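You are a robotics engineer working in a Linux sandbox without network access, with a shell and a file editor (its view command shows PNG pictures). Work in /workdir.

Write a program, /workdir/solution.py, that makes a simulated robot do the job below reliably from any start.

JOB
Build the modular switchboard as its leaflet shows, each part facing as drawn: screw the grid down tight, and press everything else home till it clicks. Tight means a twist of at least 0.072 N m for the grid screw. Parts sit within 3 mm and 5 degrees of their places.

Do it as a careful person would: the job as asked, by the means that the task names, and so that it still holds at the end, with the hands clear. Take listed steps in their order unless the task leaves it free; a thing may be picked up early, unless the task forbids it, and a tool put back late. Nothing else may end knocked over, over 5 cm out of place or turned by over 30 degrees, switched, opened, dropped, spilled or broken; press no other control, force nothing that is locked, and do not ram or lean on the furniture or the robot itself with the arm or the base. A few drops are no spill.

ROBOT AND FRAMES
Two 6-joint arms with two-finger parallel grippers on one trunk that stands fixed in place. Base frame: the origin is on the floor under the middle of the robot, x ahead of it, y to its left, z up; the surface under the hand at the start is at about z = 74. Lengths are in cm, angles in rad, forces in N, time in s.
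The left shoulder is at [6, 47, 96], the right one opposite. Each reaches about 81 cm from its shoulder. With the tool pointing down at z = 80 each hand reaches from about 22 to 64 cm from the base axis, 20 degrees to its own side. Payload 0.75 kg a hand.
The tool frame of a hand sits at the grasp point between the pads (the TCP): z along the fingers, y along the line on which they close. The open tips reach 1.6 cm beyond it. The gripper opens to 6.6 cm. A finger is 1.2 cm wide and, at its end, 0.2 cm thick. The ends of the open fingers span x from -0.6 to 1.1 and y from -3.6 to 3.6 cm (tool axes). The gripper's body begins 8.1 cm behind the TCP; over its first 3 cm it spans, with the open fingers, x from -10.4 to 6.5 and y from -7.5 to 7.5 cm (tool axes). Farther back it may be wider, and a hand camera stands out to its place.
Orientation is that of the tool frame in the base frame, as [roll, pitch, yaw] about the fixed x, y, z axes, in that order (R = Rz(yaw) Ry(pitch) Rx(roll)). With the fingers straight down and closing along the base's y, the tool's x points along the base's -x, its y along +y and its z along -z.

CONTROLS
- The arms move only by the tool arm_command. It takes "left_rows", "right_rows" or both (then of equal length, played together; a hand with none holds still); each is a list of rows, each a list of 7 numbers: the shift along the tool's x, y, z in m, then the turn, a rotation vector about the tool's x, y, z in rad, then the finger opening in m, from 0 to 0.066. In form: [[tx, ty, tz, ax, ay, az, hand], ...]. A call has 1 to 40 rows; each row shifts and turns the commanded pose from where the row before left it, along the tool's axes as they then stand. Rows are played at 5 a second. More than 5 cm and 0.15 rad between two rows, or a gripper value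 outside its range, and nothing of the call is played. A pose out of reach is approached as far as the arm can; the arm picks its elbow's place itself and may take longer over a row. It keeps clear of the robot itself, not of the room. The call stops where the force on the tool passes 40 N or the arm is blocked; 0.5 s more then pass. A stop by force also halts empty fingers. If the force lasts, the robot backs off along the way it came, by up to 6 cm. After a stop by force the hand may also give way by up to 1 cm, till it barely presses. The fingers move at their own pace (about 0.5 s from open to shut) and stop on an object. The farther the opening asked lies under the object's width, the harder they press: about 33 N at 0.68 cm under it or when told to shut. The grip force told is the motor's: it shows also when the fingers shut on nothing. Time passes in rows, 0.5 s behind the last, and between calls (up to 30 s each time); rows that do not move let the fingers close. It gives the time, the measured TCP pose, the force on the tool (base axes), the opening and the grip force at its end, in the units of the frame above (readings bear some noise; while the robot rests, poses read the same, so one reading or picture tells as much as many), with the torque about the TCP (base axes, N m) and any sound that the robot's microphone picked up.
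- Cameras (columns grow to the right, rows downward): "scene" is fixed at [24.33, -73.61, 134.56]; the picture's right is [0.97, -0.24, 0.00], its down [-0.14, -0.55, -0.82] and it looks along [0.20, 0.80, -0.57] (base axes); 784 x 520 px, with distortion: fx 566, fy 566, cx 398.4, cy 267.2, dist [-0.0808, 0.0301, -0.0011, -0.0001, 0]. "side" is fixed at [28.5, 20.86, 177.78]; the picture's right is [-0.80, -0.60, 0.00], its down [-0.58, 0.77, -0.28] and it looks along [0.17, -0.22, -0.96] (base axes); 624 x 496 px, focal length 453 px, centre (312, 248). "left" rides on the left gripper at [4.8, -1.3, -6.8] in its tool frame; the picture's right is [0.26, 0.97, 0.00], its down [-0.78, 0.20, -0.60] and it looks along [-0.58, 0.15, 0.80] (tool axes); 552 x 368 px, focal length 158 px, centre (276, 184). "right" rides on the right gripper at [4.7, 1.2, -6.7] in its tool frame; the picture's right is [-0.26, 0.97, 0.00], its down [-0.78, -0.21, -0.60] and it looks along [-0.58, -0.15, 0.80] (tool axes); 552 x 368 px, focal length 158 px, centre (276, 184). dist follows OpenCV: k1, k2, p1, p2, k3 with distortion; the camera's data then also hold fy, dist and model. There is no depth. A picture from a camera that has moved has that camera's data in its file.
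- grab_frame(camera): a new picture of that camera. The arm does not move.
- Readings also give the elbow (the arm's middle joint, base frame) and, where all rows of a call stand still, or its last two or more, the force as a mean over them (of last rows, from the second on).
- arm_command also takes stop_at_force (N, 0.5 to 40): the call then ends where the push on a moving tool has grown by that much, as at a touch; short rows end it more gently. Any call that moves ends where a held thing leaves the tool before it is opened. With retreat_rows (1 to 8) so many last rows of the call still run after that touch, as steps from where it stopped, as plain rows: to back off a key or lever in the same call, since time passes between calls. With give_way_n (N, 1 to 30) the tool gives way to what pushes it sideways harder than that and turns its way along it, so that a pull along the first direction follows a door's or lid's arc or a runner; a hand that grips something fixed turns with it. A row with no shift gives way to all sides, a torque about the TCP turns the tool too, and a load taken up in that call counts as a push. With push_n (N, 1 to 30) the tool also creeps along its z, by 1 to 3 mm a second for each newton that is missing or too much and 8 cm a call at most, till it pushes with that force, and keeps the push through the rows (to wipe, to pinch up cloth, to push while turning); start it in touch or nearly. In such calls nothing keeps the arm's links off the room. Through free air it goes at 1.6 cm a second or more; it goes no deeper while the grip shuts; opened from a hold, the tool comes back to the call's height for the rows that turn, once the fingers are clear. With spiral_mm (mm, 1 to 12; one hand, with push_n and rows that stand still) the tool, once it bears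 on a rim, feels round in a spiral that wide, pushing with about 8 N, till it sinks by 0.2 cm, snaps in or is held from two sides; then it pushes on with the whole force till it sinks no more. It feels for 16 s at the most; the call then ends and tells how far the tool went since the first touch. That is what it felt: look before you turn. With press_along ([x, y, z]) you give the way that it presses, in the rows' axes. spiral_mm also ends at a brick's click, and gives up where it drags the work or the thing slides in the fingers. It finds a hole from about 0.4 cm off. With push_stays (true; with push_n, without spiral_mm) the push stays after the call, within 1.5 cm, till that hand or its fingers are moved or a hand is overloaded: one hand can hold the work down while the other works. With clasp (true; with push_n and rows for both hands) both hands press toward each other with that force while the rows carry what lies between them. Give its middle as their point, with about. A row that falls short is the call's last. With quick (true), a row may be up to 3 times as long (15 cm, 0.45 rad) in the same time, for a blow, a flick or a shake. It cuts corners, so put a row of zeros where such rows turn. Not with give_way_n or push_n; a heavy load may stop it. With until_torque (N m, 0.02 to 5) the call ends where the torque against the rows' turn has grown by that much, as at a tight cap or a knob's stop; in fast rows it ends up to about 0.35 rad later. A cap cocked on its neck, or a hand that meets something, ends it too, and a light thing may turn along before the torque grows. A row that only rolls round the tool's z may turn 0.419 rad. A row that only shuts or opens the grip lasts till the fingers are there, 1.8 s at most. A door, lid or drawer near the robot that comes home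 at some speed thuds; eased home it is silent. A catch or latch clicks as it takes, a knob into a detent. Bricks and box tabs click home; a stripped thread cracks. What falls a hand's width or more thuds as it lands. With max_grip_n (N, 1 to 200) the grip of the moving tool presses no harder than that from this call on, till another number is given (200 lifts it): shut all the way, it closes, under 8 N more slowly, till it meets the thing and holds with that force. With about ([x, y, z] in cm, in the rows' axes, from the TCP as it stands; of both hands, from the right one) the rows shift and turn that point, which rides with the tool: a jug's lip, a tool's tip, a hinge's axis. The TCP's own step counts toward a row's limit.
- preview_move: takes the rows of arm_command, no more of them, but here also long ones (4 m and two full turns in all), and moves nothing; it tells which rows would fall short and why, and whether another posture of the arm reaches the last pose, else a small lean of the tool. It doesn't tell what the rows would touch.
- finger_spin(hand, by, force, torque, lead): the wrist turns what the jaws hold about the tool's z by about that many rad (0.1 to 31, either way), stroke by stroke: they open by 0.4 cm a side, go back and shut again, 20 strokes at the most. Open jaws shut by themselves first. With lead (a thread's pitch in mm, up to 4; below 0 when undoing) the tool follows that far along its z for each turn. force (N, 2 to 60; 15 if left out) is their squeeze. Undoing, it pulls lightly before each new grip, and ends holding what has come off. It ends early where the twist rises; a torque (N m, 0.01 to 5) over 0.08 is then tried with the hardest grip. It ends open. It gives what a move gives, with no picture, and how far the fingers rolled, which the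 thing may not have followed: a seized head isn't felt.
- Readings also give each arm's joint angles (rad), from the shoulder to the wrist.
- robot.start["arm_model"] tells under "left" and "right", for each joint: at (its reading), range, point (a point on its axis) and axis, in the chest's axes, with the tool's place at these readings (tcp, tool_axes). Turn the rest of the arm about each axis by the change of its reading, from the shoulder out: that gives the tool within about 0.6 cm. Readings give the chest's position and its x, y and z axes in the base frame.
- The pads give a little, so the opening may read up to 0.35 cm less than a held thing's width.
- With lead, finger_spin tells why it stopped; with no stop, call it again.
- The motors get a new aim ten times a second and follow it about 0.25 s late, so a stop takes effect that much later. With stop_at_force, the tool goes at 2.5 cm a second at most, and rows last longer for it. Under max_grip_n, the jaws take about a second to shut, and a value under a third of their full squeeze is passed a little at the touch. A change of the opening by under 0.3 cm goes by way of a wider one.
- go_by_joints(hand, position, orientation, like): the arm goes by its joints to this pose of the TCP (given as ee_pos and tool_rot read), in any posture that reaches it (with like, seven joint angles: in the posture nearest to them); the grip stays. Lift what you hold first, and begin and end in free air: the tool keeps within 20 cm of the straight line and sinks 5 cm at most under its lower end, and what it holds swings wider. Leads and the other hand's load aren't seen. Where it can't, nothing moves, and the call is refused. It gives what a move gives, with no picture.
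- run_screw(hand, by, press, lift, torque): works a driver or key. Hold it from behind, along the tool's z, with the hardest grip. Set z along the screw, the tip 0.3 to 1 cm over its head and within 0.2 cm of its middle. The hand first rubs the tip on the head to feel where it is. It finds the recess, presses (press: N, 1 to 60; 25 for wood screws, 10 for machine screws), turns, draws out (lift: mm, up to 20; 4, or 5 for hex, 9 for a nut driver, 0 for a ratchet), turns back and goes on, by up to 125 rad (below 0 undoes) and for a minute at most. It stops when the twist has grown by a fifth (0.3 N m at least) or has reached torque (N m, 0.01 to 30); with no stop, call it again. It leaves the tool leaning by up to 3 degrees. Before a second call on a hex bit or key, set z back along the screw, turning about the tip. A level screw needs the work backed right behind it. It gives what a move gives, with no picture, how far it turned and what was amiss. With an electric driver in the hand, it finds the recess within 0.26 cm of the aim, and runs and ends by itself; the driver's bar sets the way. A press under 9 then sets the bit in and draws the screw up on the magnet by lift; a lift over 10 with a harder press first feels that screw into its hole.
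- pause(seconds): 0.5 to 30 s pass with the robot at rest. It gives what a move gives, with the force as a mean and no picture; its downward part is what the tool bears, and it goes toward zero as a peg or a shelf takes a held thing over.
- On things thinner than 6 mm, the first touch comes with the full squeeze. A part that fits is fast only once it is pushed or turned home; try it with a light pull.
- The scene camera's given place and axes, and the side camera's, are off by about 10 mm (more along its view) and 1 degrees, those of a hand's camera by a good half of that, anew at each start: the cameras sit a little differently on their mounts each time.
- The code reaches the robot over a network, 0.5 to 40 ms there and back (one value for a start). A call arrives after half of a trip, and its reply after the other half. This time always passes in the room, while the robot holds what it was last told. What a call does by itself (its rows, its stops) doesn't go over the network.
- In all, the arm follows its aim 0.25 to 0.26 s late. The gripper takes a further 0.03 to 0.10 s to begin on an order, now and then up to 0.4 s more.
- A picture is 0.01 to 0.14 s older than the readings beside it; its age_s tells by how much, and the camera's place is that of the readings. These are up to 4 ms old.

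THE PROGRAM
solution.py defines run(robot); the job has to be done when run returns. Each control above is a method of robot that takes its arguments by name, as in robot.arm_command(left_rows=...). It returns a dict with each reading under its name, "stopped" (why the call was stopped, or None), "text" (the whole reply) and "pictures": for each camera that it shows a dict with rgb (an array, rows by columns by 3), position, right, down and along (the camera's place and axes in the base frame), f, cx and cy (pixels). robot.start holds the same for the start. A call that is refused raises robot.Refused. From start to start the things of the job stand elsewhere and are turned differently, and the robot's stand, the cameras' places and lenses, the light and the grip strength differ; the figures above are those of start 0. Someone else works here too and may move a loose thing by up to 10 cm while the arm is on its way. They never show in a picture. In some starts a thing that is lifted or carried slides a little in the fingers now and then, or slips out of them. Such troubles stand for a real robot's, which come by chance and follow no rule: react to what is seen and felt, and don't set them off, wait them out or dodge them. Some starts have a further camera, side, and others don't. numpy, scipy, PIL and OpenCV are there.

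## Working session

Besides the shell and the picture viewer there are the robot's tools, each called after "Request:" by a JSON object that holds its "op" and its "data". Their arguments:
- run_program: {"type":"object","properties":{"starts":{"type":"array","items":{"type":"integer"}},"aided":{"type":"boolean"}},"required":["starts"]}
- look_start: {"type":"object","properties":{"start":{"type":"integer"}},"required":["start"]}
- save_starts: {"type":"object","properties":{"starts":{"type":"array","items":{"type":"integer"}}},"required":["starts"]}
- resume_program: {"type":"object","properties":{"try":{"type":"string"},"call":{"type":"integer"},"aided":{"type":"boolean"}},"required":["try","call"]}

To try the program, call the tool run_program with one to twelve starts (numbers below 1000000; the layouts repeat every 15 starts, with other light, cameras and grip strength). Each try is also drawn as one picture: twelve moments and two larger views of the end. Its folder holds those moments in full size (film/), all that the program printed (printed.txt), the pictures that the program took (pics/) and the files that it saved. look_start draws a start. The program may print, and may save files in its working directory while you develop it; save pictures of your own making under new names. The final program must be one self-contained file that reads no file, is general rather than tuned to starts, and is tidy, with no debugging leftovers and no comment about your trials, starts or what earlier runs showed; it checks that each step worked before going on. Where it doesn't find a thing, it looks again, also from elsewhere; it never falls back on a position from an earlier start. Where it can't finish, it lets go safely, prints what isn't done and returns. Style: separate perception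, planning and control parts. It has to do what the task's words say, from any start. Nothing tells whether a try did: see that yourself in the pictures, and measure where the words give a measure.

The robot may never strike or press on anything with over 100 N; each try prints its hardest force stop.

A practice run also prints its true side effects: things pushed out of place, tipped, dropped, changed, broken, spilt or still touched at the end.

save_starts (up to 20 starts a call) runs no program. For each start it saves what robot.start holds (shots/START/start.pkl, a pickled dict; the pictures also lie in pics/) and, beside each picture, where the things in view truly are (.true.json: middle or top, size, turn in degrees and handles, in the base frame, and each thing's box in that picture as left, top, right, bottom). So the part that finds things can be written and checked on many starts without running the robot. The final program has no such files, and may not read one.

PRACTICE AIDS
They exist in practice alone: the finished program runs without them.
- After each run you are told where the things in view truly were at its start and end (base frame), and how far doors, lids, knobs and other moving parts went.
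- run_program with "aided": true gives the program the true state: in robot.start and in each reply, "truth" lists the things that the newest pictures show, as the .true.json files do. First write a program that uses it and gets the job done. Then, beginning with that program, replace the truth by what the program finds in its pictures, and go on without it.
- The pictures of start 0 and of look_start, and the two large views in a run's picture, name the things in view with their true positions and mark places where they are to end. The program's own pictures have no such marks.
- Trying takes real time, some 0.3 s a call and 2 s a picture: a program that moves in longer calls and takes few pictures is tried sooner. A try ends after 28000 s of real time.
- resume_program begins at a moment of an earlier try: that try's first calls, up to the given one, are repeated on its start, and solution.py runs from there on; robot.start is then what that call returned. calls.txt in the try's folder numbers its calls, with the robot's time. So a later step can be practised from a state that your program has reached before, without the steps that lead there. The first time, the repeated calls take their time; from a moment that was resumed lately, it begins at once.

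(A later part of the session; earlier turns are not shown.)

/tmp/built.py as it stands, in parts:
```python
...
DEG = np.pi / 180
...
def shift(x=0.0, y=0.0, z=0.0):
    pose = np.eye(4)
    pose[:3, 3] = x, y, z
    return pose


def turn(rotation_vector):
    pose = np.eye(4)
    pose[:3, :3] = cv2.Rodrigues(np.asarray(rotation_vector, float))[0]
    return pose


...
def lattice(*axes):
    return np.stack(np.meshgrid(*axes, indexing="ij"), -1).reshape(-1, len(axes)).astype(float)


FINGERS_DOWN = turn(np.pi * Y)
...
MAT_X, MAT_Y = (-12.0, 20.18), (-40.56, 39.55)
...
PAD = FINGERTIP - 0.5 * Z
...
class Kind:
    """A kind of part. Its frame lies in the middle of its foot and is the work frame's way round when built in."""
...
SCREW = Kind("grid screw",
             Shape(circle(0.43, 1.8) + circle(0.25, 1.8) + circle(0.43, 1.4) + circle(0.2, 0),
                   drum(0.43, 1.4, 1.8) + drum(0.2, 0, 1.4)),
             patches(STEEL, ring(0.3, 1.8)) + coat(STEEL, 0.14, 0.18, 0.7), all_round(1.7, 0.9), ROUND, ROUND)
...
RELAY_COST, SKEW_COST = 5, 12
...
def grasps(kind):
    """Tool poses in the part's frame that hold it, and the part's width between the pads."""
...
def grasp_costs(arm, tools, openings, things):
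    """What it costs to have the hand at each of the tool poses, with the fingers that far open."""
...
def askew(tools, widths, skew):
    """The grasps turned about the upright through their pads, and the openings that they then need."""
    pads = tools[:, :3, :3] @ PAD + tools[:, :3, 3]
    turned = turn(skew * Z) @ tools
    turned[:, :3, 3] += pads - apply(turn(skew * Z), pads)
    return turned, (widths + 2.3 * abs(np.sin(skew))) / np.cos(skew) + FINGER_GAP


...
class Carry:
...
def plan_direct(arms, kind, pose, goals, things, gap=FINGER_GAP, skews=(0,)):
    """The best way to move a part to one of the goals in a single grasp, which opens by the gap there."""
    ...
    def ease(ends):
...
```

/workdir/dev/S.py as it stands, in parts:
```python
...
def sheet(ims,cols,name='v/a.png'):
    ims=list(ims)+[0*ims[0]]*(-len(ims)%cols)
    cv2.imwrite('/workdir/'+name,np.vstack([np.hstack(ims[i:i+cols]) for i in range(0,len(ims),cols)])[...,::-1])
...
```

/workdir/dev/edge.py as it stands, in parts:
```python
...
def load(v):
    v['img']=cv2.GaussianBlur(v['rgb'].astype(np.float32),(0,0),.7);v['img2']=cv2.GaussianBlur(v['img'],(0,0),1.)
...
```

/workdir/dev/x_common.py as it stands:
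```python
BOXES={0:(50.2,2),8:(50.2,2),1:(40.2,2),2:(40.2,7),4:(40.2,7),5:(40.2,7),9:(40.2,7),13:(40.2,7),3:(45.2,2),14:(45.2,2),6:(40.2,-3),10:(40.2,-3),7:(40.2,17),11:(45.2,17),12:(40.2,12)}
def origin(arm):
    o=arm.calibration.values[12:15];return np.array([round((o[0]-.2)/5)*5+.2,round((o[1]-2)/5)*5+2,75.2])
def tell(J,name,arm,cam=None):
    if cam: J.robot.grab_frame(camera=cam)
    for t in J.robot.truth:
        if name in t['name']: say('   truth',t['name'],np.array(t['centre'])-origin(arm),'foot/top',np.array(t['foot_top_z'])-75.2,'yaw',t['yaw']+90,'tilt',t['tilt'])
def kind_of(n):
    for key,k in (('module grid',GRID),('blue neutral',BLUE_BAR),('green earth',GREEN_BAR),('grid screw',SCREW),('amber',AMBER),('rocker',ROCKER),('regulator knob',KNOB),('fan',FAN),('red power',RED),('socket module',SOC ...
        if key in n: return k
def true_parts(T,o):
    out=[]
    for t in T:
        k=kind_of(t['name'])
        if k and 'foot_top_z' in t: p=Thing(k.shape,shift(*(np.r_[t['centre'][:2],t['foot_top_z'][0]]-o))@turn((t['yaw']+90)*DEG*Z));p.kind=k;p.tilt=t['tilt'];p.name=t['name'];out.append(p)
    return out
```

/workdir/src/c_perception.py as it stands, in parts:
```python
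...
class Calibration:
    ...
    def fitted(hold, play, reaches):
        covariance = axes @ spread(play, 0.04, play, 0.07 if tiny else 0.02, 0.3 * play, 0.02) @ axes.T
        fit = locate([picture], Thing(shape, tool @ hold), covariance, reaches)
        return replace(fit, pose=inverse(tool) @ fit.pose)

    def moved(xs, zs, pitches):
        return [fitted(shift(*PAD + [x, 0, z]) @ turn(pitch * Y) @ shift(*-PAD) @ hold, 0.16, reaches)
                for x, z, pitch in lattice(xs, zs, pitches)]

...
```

```bash
cd /workdir && cp -r src bak/src_054 && ls runs | tail -30 | tr '\n' ' '; cat dev/l.sh; cat dev/sum.sh; for r in runs/051_start{1,6,9,11}; do echo == $r; awk '/SEAT 4 /,/SEAT 6 |SEAT 9 /' $r/say.txt | grep -E "PLAN|lower|spiral|thread|FAIL|SEAT" | cut -c1-120 | head -30; done
```

```text
043_start2 044_start0 044_start1 044_start13 044_start3 044_start5 044_start6 044_start7 044_start9 045_start7 046_start7 047_start7 048_start7 049_start7 050_start7 051_start0 051_start1 051_start10 051_start11 051_start12 051_start14 051_start2 051_start3 051_start6 051_start7 051_start8 051_start9 052_start6 053_start6 054_start6 # sh dev/l.sh RUN from to [width]
awk -F'[][]' -v a=$2 -v b=$3 '$2>=a && $2<=b' /workdir/runs/$1/say.txt | grep -v " look " | sed 's/ \[[^]]*\] y[-0-9.]* t[0-9.]* hold/ hold/' | cut -c1-${4:-170}
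r=${1:-$(ls /workdir/runs | tail -1 | cut -c1-3)}
for d in /workdir/runs/${r}_*; do echo "== $(basename $d) $(grep SEAT $d/say.txt | awk '{printf "%s@%d ",$3,$NF}')"; grep -E "${2:-FAILURE|END|Error|heard: [^s]|left the|REFUSED|blocked}" $d/say.txt | cut -c1-${3:-170}; done
== runs/051_start1
[242] SEAT 4 fit the grid screw call 241 t 343.6
[242] PLAN grid screw [ 6.49 -28.83 0.01] y0.0 t0.0 right 1.69 True tool [ 6.49 -29.17 2.84] y-90.0 t0.0 [-0. -9.34 6.48
[276] lower 0.7 <-17 -3 48|0.1 0.3 -0.3> [-1.1 -1.1 1.7]
[277] lower 0.3 <-4 -13 47|0.0 0.2 0.0> [-8.9 -9.3 4.1]
[352] SEAT 5 fit the grid screw call 352 t 511.9
[352] PLAN grid screw [14.76 -12.78 -0.02] y0.0 t0.0 right 6.68 True tool [14.62 -13.02 2.83] y60.0 t30.0 [-0.14 8.77 6.
[355] FAILURE the grid screw is not where it was
[361] PLAN grid screw [1.14 -9.84 4.6 ] y0.0 t0.0 left 5.32 True tool [1.06 -9.71 7.47] y-60.0 t24.0 [0. 9.15 6.52] y-90
[366] FAILURE the grid screw is not where it was
[372] PLAN grid screw [-0.57 -7.96 4.6 ] y0.0 t0.0 left 4.1 True tool [-0.59 -7.94 7.48] y-60.0 t18.0 [0. 9.03 6.53] y-9
[383] FAILURE the fingers missed the grid screw
[383] PLAN grid screw [-0.94 -8. 4.6 ] y0.0 t0.0 left 4.05 True tool [-0.95 -7.98 7.48] y-60.0 t18.0 [0. 9.03 6.53] y-90
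[391] FAILURE something keeps the hand from the grid screw
[397] PLAN grid screw [-0.46 -8.07 4.6 ] y0.0 t0.0 left 4.16 True tool [-0.47 -8.04 7.48] y-60.0 t18.0 [0. 9.03 6.53] y-
[408] FAILURE the fingers missed the grid screw
[408] PLAN grid screw [-0.61 -8.67 4.6 ] y0.0 t0.0 left 4.37 True tool [-0.62 -8.65 7.48] y-60.0 t18.0 [0. 9.03 6.53] y-
[419] LAST FAILURE the fingers missed the grid screw
== runs/051_start6
[254] SEAT 4 fit the grid screw call 253 t 354.7
[254] PLAN grid screw [10.63 -10.8 0. ] y-0.0 t0.0 right 1.84 True tool [10.29 -10.8 2.83] y180.0 t0.0 [-0.34 -9. 6.48] 
[283] lower 0.7 <-5 -10 66|0.1 0.1 -0.1> [0.6 0.7 2.6]
[284] lower 0.3 <2 -6 37|0.2 0.0 0.1> [1.1 0.4 4.8]
[353] SEAT 5 fit the grid screw call 353 t 491.6
[353] PLAN grid screw [15.76 -28.75 0.48] y0.0 t0.0 right 5.79 True tool [15.73 -28.76 3.36] y-0.0 t18.0 [-0.01 8.98 6.5
[376] lower 0.7 <-2 -6 77|-0.1 -0.2 0.0> [1. 1. 1.7]
[377] lower 0.3 <5 1 52|0.2 -0.1 0.1> [-0.2 -0.7 7.3]
[451] SEAT 6 tighten a grid screw call 451 t 637.6
== runs/051_start9
[288] SEAT 4 fit the grid screw call 287 t 397.8
[288] PLAN grid screw [ 4.2 -20.55 -0.03] y-0.0 t0.0 right 2.02 True tool [ 4.5 -20.72 2.8 ] y-30.0 t0.0 [-0.29 -9.17 6.
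[311] lower 0.7 <3 5 82|0.3 -0.2 0.0> [1.3 0.4 2.9]
[312] lower 0.3 <20 4 45|0.3 -0.3 0.1> [-5. -6.8 1.7]
[405] SEAT 5 fit the grid screw call 405 t 556.9
[405] PLAN grid screw [16.8 -35.63 -0.02] y0.0 t0.0 right 6.84 [-10.6 -6.5 0. ] y0.0 t0.0 tool [16.46 -35.63 2.81] y-180
[425] PLAN grid screw [-10.6 -6.5 0. ] y0.0 t0.0 left 1.7 True tool [-10.94 -6.5 2.83] y180.0 t0.0 [-0.34 9. 6.48] y180.
[438] FAILURE the fingers missed the grid screw
[438] PLAN grid screw [-11.3 -5.96 0. ] y-0.0 t0.1 left 1.7 True tool [-10.96 -5.96 2.83] y-0.0 t0.1 [0.34 9. 6.48] y-0.
[441] FAILURE the grid screw is not where it was
[447] FAILURE no hand can take the grid screw where it lies
[447] FAILURE no hand can take the grid screw where it lies
[447] LAST FAILURE no hand can take the grid screw where it lies
== runs/051_start11
[358] SEAT 4 fit the grid screw call 357 t 536.0
[358] PLAN grid screw [-13.85 -16.44 -1.2 ] y0.0 t0.0 left 1.83 True tool [-13.85 -16.1 1.63] y90.0 t0.0 [0. -8.66 6.48]
[361] FAILURE the grid screw or a part beside it lies otherwise than it seemed
[367] PLAN grid screw [-13.81 -16.43 -1.2 ] y0.0 t0.0 left 1.83 True tool [-13.81 -16.09 1.63] y90.0 t0.0 [0. -8.66 6.48
[388] lower 0.7 <6 -9 100|-0.1 0.0 0.0> [2.5 -1.9 9.7]
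[389] lower 0.3 <20 -20 94|-0.5 -0.4 -0.1> [1.5 -1.2 11.9]
[390] thread <19 -22 96|-0.2 -0.2 0.8> [0.8 -0.9 3.5]
[391] thread <12 -23 93|-0.2 -0.3 0.5> [6.2 -5.4 8.7]
[392] thread <9 -31 91|-0.1 -0.1 -0.1> [-1. 0.2 4. ]
[392] FAILURE the screw does not find its thread
[403] PLAN grid screw [-6.1 -14. 0. ] y0.0 t0.0 left 1.9 True tool [-6.1 -13.66 2.83] y90.0 t0.0 [0. -8.66 6.48] y90.0 t
[428] lower 0.7 <9 -30 136|-0.5 -0.3 -0.2> [2.3 -1.4 14. ]
[434] lower 0.7 <-1 -3 82|-0.1 0.0 0.1> [1.1 -0.4 5.3]
[435] lower 0.3 <-3 2 43|-0.0 0.1 -0.1> [1.2 -1.7 6.6]
[513] SEAT 5 fit the grid screw call 513 t 779.3
[513] PLAN grid screw [-13.6 -34.9 -1.21] y0.0 t0.0 right 6.97 [-10.6 -17. 0. ] y0.0 t0.0 tool [-13.6 -35.25 1.62] y-90.
[535] PLAN grid screw [-10.6 -17. 0. ] y0.0 t0.0 left 1.75 True tool [-10.6 -16.66 2.83] y90.0 t0.0 [-0.34 9. 6.48] y180
[564] lower 0.7 <31 -11 139|-0.3 -0.9 0.1> [-0.7 0.8 12.7]
[573] lower 0.7 <-6 4 57|-0.0 0.1 0.1> [1.1 -0.6 2.1]
[574] lower 0.3 <-7 -3 35|-0.0 0.2 -0.2> [-4.2 2.1 2.1]
[650] SEAT 6 tighten a grid screw call 650 t 992.3
```

```bash
cd /workdir && cat dev/S.py | head -120; cat dev/t22.py
```

```text
import sys,pickle,json,glob,time,linecache
sys.path.insert(0,'/workdir')
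from dev.build import build
from dev.mont import mont
_src=build();open('/tmp/built.py','w').write(_src)
exec(compile(_src,'/tmp/built.py','exec'))
def readlog(run):
    f=open(glob.glob(f'/workdir/runs/{run}*/log.pkl')[0] if '_' not in run else f'/workdir/runs/{run}/log.pkl','rb');out=[]
    while True:
        try: n,kw,r=pickle.load(f)
        except EOFError: return out
        if n!='start' and isinstance(r,dict):
            for v in (r.get('pictures') or {}).values(): v['rgb']=cv2.imdecode(v['rgb'],1)
        out.append((n,kw,r))
def overlay(pic,things,others=(),sc=2,fingers=False):
    im=cv2.resize(np.clip(pic.rgb,0,255).astype(np.uint8),None,fx=sc,fy=sc,interpolation=cv2.INTER_CUBIC)
    if fingers: cv2.drawContours(im,cv2.findContours(cv2.resize(pic.fingers.astype(np.uint8),None,fx=sc,fy=sc),cv2.RETR_LIST,1)[0],-1,(255,0,255),1)
    for t in things:
        for u in pic.project(edge_points(pic,t,[o for o in (*things,*others) if o is not t],4)[0]): cv2.circle(im,tuple(np.round(((u+.5)*sc-.5)*16).astype(int)),14,(0,255,255),-1,cv2.LINE_AA,4)
    return im
def P4(p,R):
    T=np.eye(4);T[:3,:3]=R;T[:3,3]=p;return T
exec(open('/workdir/dev/x_common.py').read())
class Stub:
    def __init__(s,st): s.start=st
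def replay(run,n=None,cal=None):
    """pictures of a run with the calibration applied; each has .other (tool of the other arm), .truth, .call"""
    LG=readlog(run);cal=cal or (f'/workdir/runs/{run}/cal.pkl' if n is None else None)
    st=LG[0][2] if n is None else pickle.load(open(f'/workdir/shots/{n}/start.pkl','rb'));A={s:Arm(Stub(st),s,[]) for s in('left','right')};out=[]
    for a,c in zip(A.values(),pickle.load(open(cal or f'/workdir/dev/cal{n}.pkl','rb'))):
        c['linkage']=a.linkage;a.calibration.__dict__.update(c)
    for i,(name,kw,r) in enumerate(LG):
        if isinstance(r,str): continue
        if name!='grab_frame':
            for a in A.values(): a.read(r)
        elif kw['camera'] in A:
            a=A[kw['camera']];a.robot.grab_frame=lambda camera:r
            p=a.picture();p.side=a.side;p.call=i;p.raw=r['pictures'][a.side]['rgb'];p.truth=r.get('truth');p.origin=origin(a);p.other=A['left' if a.side=='right' else 'right'].tool;out.append(p)
    return out
def fitdims(make,dims,groups,reaches=(3,2,2),sig=.15):
    """groups: list of [pictures,pose,cov,others]"""
    from scipy.optimize import least_squares
    keys=list(dims);x0=np.array([dims[k] for k in keys],float);x=x0.copy()
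    for reach in reaches:
        O=[];sh=make(**dict(zip(keys,x)))
        for gi,g in enumerate(groups):
            for p in g[0]:
                t=Thing(sh,g[1]);pts,nr=edge_points(p,t,g[3],3)
                if not len(pts): continue
                px,st=nearest_edges(p,p.project(pts),nr,reach);eye=apply(inverse(g[1]),p.eye)
                E=sh.outline(eye);loc=apply(inverse(g[1]),pts);d=E[:,1]-E[:,0]
                fr=np.clip(((loc[:,None]-E[:,0])*d).sum(-1)/(d*d).sum(-1),0,1);idx=length(loc[:,None]-E[:,0]-fr[...,None]*d).argmin(1)
                m=st>6;O.append((gi,p,eye,idx[m],fr[np.arange(len(idx)),idx][m,None],px[m],nr[m]))
        def res(v):
            sh=make(**dict(zip(keys,v[:len(keys)])));st=v[len(keys):].reshape(-1,6);o=[(v[:len(keys)]-x0)/sig*.3]
            for gi,p,eye,idx,fr,px,nr in O:
                E=sh.outline(eye);o.append(((p.project(apply(nudged(groups[gi][1],st[gi]),E[idx,0]*(1-fr)+E[idx,1]*fr))-px)*nr).sum(1))
            return np.concatenate(o+[s/np.sqrt(np.diag(g[2])) for s,g in zip(st,groups)])
        s=least_squares(res,np.r_[x,np.zeros(6*len(groups))],loss='cauchy',f_scale=.4,max_nfev=8);x=s.x[:len(keys)]
        for g,st in zip(groups,s.x[len(keys):].reshape(-1,6)): g[1]=nudged(g[1],st)
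    print({k:round(float(v),2) for k,v in zip(keys,x)},np.median(abs(s.fun)).round(2))
    return make(**dict(zip(keys,x)))
def zoom(pic,things,centre,half=45,sc=4,others=(),gamma=1):
    u=pic.project(np.array(centre,float));M=np.array([[sc,0,(half-u[0])*sc],[0,sc,(half-u[1])*sc]])
    im=cv2.warpAffine(getattr(pic,'raw',None) if hasattr(pic,'raw') else np.clip(pic.rgb,0,255).astype(np.uint8),M,(int(2*half*sc),int(2*half*sc)),flags=cv2.INTER_CUBIC)
    if gamma!=1: im=(255*(im/255.)**gamma).astype(np.uint8)
    for t in things:
        for v in pic.project(edge_points(pic,t,[o for o in (*things,*others) if o is not t],3)[0]): cv2.circle(im,tuple(np.round((M@[*v,1])*16).astype(int)),14,(0,255,255),-1,cv2.LINE_AA,4)
    return im
def set5(ks=range(6)):
    out=[]
    for d in pickle.load(open('/workdir/dev/set5.pkl','rb')):
        if d['k'] in ks:
            raw=cv2.imdecode(d['png'],1);p=Picture(dict(rgb=raw,f=157.9,cx=276,cy=184),None,d['w'],d['mount'],d['camera']);p.raw=raw;p.k=d['k'];p.truth=d['truth'];p.origin=d['origin'];out.append(p)
    return out
def all_true(n):
    seen=[]
    for f in sorted(glob.glob(f'/workdir/shots/{n}/pics/*.true.json')):
        for t in json.load(open(f))['things']:
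            if not any(s['name']==t['name'] and length(np.subtract(s['centre'],t['centre']))<.5 for s in seen): seen.append(t)
    return seen
def views_of(P,kind,far=18):
    V=[]
    for p in P:
        if not p.truth: continue
        parts=true_parts(p.truth,p.origin)
        for t in parts:
            if t.kind is kind and t.tilt<3:
                e=apply(inverse(t.pose),p.eye)-[0,0,kind.shape.high[2]];c=apply(t.pose,kind.shape.surface())
                if length(e)<far and p.shows(c).all() and not p.blocked(c,[o for o in parts if o is not t]).mean()>.1: V.append((length(e),p,t,e,[o for o in parts if o is not t]))
    return sorted(V,key=lambda v:v[0])
def survey(n):
    D,seen,o=pickle.load(open(f'/workdir/dev/set{n}.pkl','rb'));out=[]
    for d in D:
        raw=cv2.imdecode(d['png'],1);p=Picture(dict(rgb=raw,f=d['f'],cx=276,cy=184),d['joints'],d['w'],d['mount'],d['camera']);p.raw=raw;p.truth=seen;p.origin=o;p.side=d['side'];p.call=d['call'];p.n=n
        if p.eye[2]<37: out.append(p)
    return out,true_parts(seen,o)
SETS=(15,17,18,21,22,26,27,40)
def closeup(pic,centre,half=3.2,n=200,things=(),others=(),up=Z,gamma=1):
    a=unit(np.array(centre,float)-pic.eye);r=unit(np.cross(a,up+[1e-3,0,0]));d=np.cross(a,r);D=length(centre-pic.eye)
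    g=lattice(*[np.linspace(-half,half,n)]*2);px=pic.project(centre+g[:,:1]*d+g[:,1:]*r).reshape(n,n,2).astype(np.float32)
    im=cv2.remap(pic.raw if hasattr(pic,'raw') else np.clip(pic.rgb,0,255).astype(np.uint8),px,None,cv2.INTER_CUBIC)
    if gamma!=1: im=(255*(im/255.)**gamma).astype(np.uint8)
    for t in things:
        q=edge_points(pic,t,[o for o in (*things,*others) if o is not t],2)[0]-pic.eye
        for v in (np.c_[q@r,q@d]/(q@a)[:,None]*D/half+1)*(n-1)/2: cv2.circle(im,tuple(np.round(v*16).astype(int)),10,(0,255,255),-1,cv2.LINE_AA,4)
    return im
def sheet(ims,cols,name='v/a.png'):
    ims=list(ims)+[0*ims[0]]*(-len(ims)%cols)
    cv2.imwrite('/workdir/'+name,np.vstack([np.hstack(ims[i:i+cols]) for i in range(0,len(ims),cols)])[...,::-1])
def label(im,s):
    im=np.ascontiguousarray(im);cv2.putText(im,str(s),(2,11),0,.38,(0,0,0),3,cv2.LINE_AA);cv2.putText(im,str(s),(2,11),0,.38,(255,255,0),1,cv2.LINE_AA);return im
def fitted(n):
    out=[]
    for name,pose in pickle.load(open('/workdir/dev/fitted.pkl','rb'))[n]:
        k=kind_of(name);t=Thing(k.shape,pose);t.kind=k;t.name=name;out.append(t)
    return out
def all_views(kind,far=20,sets=SETS,cache={}):
    V=[]
    for n in sets:
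from dev.S import *
out=[]
for n,p in enumerate(helds()):
    if n%2!=int(sys.argv[1]): continue
    c=apply(p.tool@p.holds[0],p.kind.shape.high*Z/2)
    if p.kind is SCREW and length(abs(c)-[0,9,5.5])<2: continue
    f,h=locate_held(p,p.kind.shape,p.holds);d=difference(f.pose,p.holds[0]);d[:3]=apply(f.pose@inverse(p.holds[0]),PAD)-PAD
    if length(d[:3])>.2 or abs(d[4])>.06 or p.kind is SCREW and len(sys.argv)>2:
        r=min(p.kind.shape.radius,4)*(.6 if p.kind is SCREW else 1)
        out.append((n,p.kind is SCREW,label(closeup(p,c,r,160,[Thing(p.kind.shape,p.tool@f.pose)],up=-p.tool[:3,0],gamma=.8),f'{p.run[9:]}:{p.call} {f.share:.1f} {d[0]:.1f},{d[2]:.1f},{np.degrees(d[4]):.0f}')))
pickle.dump(out,open(f'/tmp/h{sys.argv[1]}.pkl','wb'))
```

```bash
cd /workdir && cat dev/ed.py; sed -n 120,220p dev/S.py | cut -c1-260; grep -h "stroke" runs/051_start{6,2}/say.txt | cut -c1-130 | awk 'NR%8==0 || NR%8==7' | head -12; echo; grep -E "PLAN|FAIL|lost|heard: [^s]|SEAT" runs/051_start8/say.txt | tail -14 | cut -c1-200
```

```text
import re
def sub(f,a,b):
    p='/workdir/src/'+{'a':'a_geometry','b':'b_models','c':'c_perception','d':'d_planning','e':'e_control','f':'f_job'}[f]+'.py';s=open(p).read()
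    if '...' in a.split('\n'):
        x,y=a.split('\n...\n');assert s.count(x)==1,(s.count(x),x);i=s.index(x);j=s.index(y,i+len(x))+len(y);s=s[:i]+b+s[j:]
    else:
        assert s.count(a)==1,(s.count(a),a);s=s.replace(a,b)
    open(p,'w').write(s)
    for n in sets:
        if n not in cache: cache[n]=survey(n)[0]
        parts=fitted(n)
        for t in parts:
            if t.kind is kind:
                o=[x for x in parts if x is not t]+[Thing(BOX)];c=apply(t.pose,kind.shape.surface());c=c[c[:,2]>c[:,2].max()-.2]
                for p in cache[n]:
                    e=apply(inverse(t.pose),p.eye)-[0,0,kind.shape.high[2]]
                    if length(e)<far and p.shows(c).all() and not p.blocked(c,o).mean()>.1: V.append((length(e),p,t,e,o))
    return sorted(V,key=lambda v:v[0])
def mosaic(P,z,xs=(-16,22),ys=(-43,42),c=.1):
    a,b=np.arange(xs[1],xs[0],-c),np.arange(ys[1],ys[0],-c);g=lattice(a,b,[z]).reshape(len(a),len(b),3);S=0;W=1e-30
    for p in P:
        w=p.shows(g)*((p.eye[2]-z)/length(g-p.eye))**30/length(g-p.eye)**4;S=S+w[...,None]*p.colours(p.project(g));W=W+w
    im=np.ascontiguousarray(np.clip(S/W[...,None],0,255).astype(np.uint8))
    for x in range(-15,25,5):
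        for y in range(-40,45,5): cv2.drawMarker(im,(int((ys[1]-y)/c),int((xs[1]-x)/c)),(0,255,255),0,5)
    return im
def builder(n):
    LG=readlog(f'025_start{n}');J=Builder(Stub(LG[0][2]))
    for a,c in zip(J.arms,pickle.load(open(f'/workdir/runs/025_start{n}/cal.pkl','rb'))): c['linkage']=a.linkage;a.calibration.__dict__.update(c)
    J.loose=[Part(t.kind,t.pose) for t in fitted(n)]+([Part(KNOB,shift(5.95,-14.3))] if n==15 else [])
    return J
import copy,io
class Done(Exception): pass
class Replayer(Recorder):
    class Refused(Exception): pass
    def __init__(s,LG,i): s.LG,s.i=LG,i;s.start=LG[0][2];s.truth=None;s.moved=0;s.last=LG[i][2]
    def __getattr__(s,name):
        def call(**kw):
            s.i+=1
            if s.i>=len(s.LG) or s.LG[s.i][0]!=name: raise Done(s.i)
            r=s.LG[s.i][2]
            if isinstance(r,str): raise s.Refused(r)
            if r.get('truth'): s.truth=r['truth']
            return r
        return call
def seat_calls(run):
    return {int(l.split()[2]):int(l[1:l.index(']')]) for l in open(f'/workdir/runs/{run}/say.txt') if ' SEAT ' in l}
def snaps(run,tag=None,calls=None):
    """(call, tag, builder, picture, extra) as dumped by snap() in a run"""
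    LG=readlog(run);f=open(f'/workdir/runs/{run}/snaps.pkl','rb')
    while True:
        try: i,t,blob=pickle.load(f)
        except EOFError: return
        if (tag and t!=tag) or (calls is not None and i not in calls): continue
        R=Replayer(LG,i-1);u=pickle.Unpickler(io.BytesIO(blob));u.persistent_load=lambda k:R if k=='robot' else None if k=='none' else eval(k);J,x=u.load()
        p=J.arm.picture();p.raw=LG[i][2]['pictures'][J.arm.side]['rgb'];p.truth=R.truth;p.origin=origin(J.arm);R.i-=1
        yield i,t,J,p,x
def helds(kind=None):
    for d in pickle.load(open('/workdir/dev/held.pkl','rb')):
        if kind is None or d['kind']==kind.name:
            raw=cv2.imdecode(d['png'],1);p=Picture(dict(rgb=raw,f=d['f'],cx=276,cy=184),None,d['w'],d['mount'],d['camera']);p.raw=raw
            p.__dict__.update({k:d[k] for k in('run','call','holds','pose','purchase','side','true')});p.kind={'screwdriver':DRIVER,'socket':SOCKET}.get(d['kind']) or kind_of(d['kind']);yield p
def cal_pictures(LG,side):
    """arm (with mount learnt) and the list of (reply, grab reply) of its pictures from find_box on"""
    a=Arm(Stub(LG[0][2]),side,set());L=[];last=None
    for n,kw,r in LG[1:]:
        if isinstance(r,str): continue
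        if n!='grab_frame': last=r
        elif kw['camera']==side:
            r=copy.deepcopy(r)
            for v in r['pictures'].values():
                if v['rgb'].ndim<3: v['rgb']=cv2.imdecode(v['rgb'],1)
            L.append((last,r))
    def pic(i):
        a.read(L[i][0]);a.robot.grab_frame=lambda camera:L[i][1];return a.picture()
    k=0
    while True:
        fit=find_mount([pic(k+i) for i in range(3)]);k+=3
        if fit.share>.8: break
    a.calibration.learn_mount(fit.pose,fit.information)
    return a,lambda i:pic(i+k),len(L)-k
[341] stroke [-0.09 0.01 -0.03] 5.19 False w 0.79 4.1 0.03 [(63.0, 79.4)]
[349] stroke [0. -0.04 0.03] 5.2 False w 0.79 5.4 0.02 [(126.0, 79.3)]
[439] stroke [-0.05 -0.01 -0.01] 5.19 False w 0.82 6.4 0.05 [(-110.0, 79.3)]
[447] stroke [-0.01 0.04 -0.02] 5.19 False w 0.79 5.9 0.04 [(124.0, 79.3)]

[288] PLAN module grid [-3.98 27.91 2.26] y-0.1 t0.0 left 2.98 True tool [-3.98 29.31 3.51] y-90.1 t30.0 [0. 1.4 5.35] y-90.0 t30.0
[365] FAILURE the module grid does not sit in its place
[365] PLAN module grid [0.02 -0.08 4.99] y0.6 t1.1 left 3.29 True tool [-0.01 1.33 6.22] y-89.8 t30.9 [0. 1.4 5.35] y-90.0 t30.0
[407] SEAT 9 fit the amber indicator call 406 t 609.1
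[407] PLAN grey bell push [-13.45 -11.2 -1.19] y96.8 t0.0 right 5.0 [-10.6 -30.5 0. ] y90.0 t0.0 tool [-13.78 -11.24 2.94] y-173.2 t0.0 [-10.94 -30.5 4.13] y180.0 t0.0
[429] PLAN amber indicator [-0.2 -23.21 0.01] y-0.4 t0.2 right 12.02 [-10.6 -8. 0. ] y90.0 t0.0 tool [-0.2 -22.89 4.14] y89.6 t0.2 [-10.94 -8. 4.13] y180.0 t0.0
[449] PLAN amber indicator [-10.6 -8. 0. ] y90.0 t0.0 left 7.02 True tool [-10.99 -8. 4.11] y-0.0 t36.0 [3.43 6.03 6.66] y-90.2 t36.0
[539] FAILURE the amber indicator does not go into its seat
[549] PLAN amber indicator [11.9 13. 0. ] y30.0 t0.0 left 5.13 True tool [11.76 13.23 4.15] y-60.0 t30.0 [3.43 5.91 6.7 ] y-90.2 t30.0
[629] FAILURE the amber indicator does not go into its seat
[639] PLAN amber indicator [-7.6 14.5 0. ] y0.0 t0.0 left 3.56 True tool [-7.75 14.5 4.17] y-0.0 t24.0 [3.28 5.64 6.72] y-0.2 t24.0
[647] lost amber indicator [-7.53 14.43 0.01] y0.3 t1.0
[647] FAILURE something keeps the hand from the amber indicator
[648] LAST FAILURE the arm was stopped on its way
```

```bash
cd /workdir && cat > /tmp/a.py <<'EOF'
from dev.ed import sub
# ---- held fit: sideways restarts for screws
sub('c','''    def moved(xs, zs, pitches):
        return [fitted(shift(*PAD + [x, 0, z]) @ turn(pitch * Y) @ shift(*-PAD) @ hold, 0.16, reaches)
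                for x, z, pitch in lattice(xs, zs, pitches)]
''','''    def moved(xs, zs, pitches, rolls=(0,)):
        return [fitted(shift(*PAD + [x, 0, z]) @ turn([roll, pitch, 0]) @ shift(*-PAD) @ hold, 0.16, reaches)
                for x, z, pitch, roll in lattice(xs, zs, pitches, rolls)]
''')
sub('c','''    still, hold = max(((fitted(hold, 0.08, reaches), hold) for hold in holds), key=lambda pair: pair[0].score)
''','''    sways = [shift(*PAD) @ turn(angle * X) @ shift(*-PAD) for angle in ((0, -0.1, 0.1) if tiny else (0,))]
    still, hold = max(((fitted(sway @ hold, 0.08, reaches), hold) for hold in holds for sway in sways),
                      key=lambda pair: pair[0].score)
''')
sub('c','''    def moved(xs, zs, pitches, rolls=(0,)):
        return [fitted(shift(*PAD + [x, 0, z]) @ turn([roll, pitch, 0]) @ shift(*-PAD) @ hold, 0.16, reaches)
                for x, z, pitch, roll in lattice(xs, zs, pitches, rolls)]
''','''    def moved(xs, zs, pitches):
        return [fitted(shift(*PAD + [x, 0, z]) @ turn(pitch * Y) @ shift(*-PAD) @ hold, 0.16, reaches)
                for x, z, pitch in lattice(xs, zs, pitches)]
''')
# ---- planning of screw grasps
sub('d','''        tools.append(shift(*point) @ turn((heading + half + np.pi / 2) * Z) @ turn(pitch * DEG * Y)
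                     @ FINGERS_DOWN @ shift(*-PAD))
''','''        slope = np.sin(pitch * DEG)
        setback = 0.28 * np.sign(slope) * (kind is SCREW and abs(slope) > 0.6)  # keeps the tips off the mat where it lies
        tools.append(shift(*point) @ turn((heading + half + np.pi / 2) * Z) @ shift(setback) @ turn(pitch * DEG * Y)
                     @ FINGERS_DOWN @ shift(*-PAD))
''')
sub('d','''    tools, widths = grasps(kind)
    carries = []
''','''    tools, widths = grasps(kind)
    shaft_hidden = (kind is SCREW) * (tools[:, 2, 0] > -0.15)
    carries = []
''')
sub('d','''        costs = grasp_costs(arm, takes, openings, things) + SKEW_COST * abs(skew)
''','''        costs = grasp_costs(arm, takes, openings, things) + SKEW_COST * abs(skew) + 1.5 * shaft_hidden
''')
sub('d','''    rough = ease([askew(part.pose @ tools, widths, skew) for skew in skews])
''','''    def toppling(poses):
        return (part.kind is SCREW) * (6 + np.maximum(MAT_X[0] + 5 - poses[..., 0, 3], 0))

    rough = ease([askew(part.pose @ tools, widths, skew) for skew in skews]) + toppling(places)
''')
sub('d','''        first = plan_direct(arms, part.kind, part.pose, [place], things, skews=skews)
''','''        first = plan_direct(arms, part.kind, part.pose, [place], things, skews=skews)
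        first.cost += toppling(place)
''')
sub('c','''    if not tipped:
        return [(shift(), 2 * np.pi / kind.outlines)]
''','''    if not tipped:
        return [(shift(), 2 * np.pi / kind.outlines)]
    if kind is SCREW:
        return [(SCREW_LYING, 2 * np.pi)]
''')
sub('b','''KNOB = Kind("regulator knob"''','''SCREW_LYING = shift(y=0.9, z=0.2) @ turn(80.6 * DEG * X)
KNOB = Kind("regulator knob"''')
EOF
python3 - < /tmp/a.py
(python3 -m dev.t22 0 s & python3 -m dev.t22 1 s; wait)
cat > /tmp/a.py <<'EOF'
from dev.S import *
o=sorted(sum([pickle.load(open(f'/tmp/h{i}.pkl','rb')) for i in (0,1)],[]),key=lambda x:x[0])
sheet([x[2] for x in o if x[1]],8)
EOF
python3 - < /tmp/a.py
```

```text
(no output)
```

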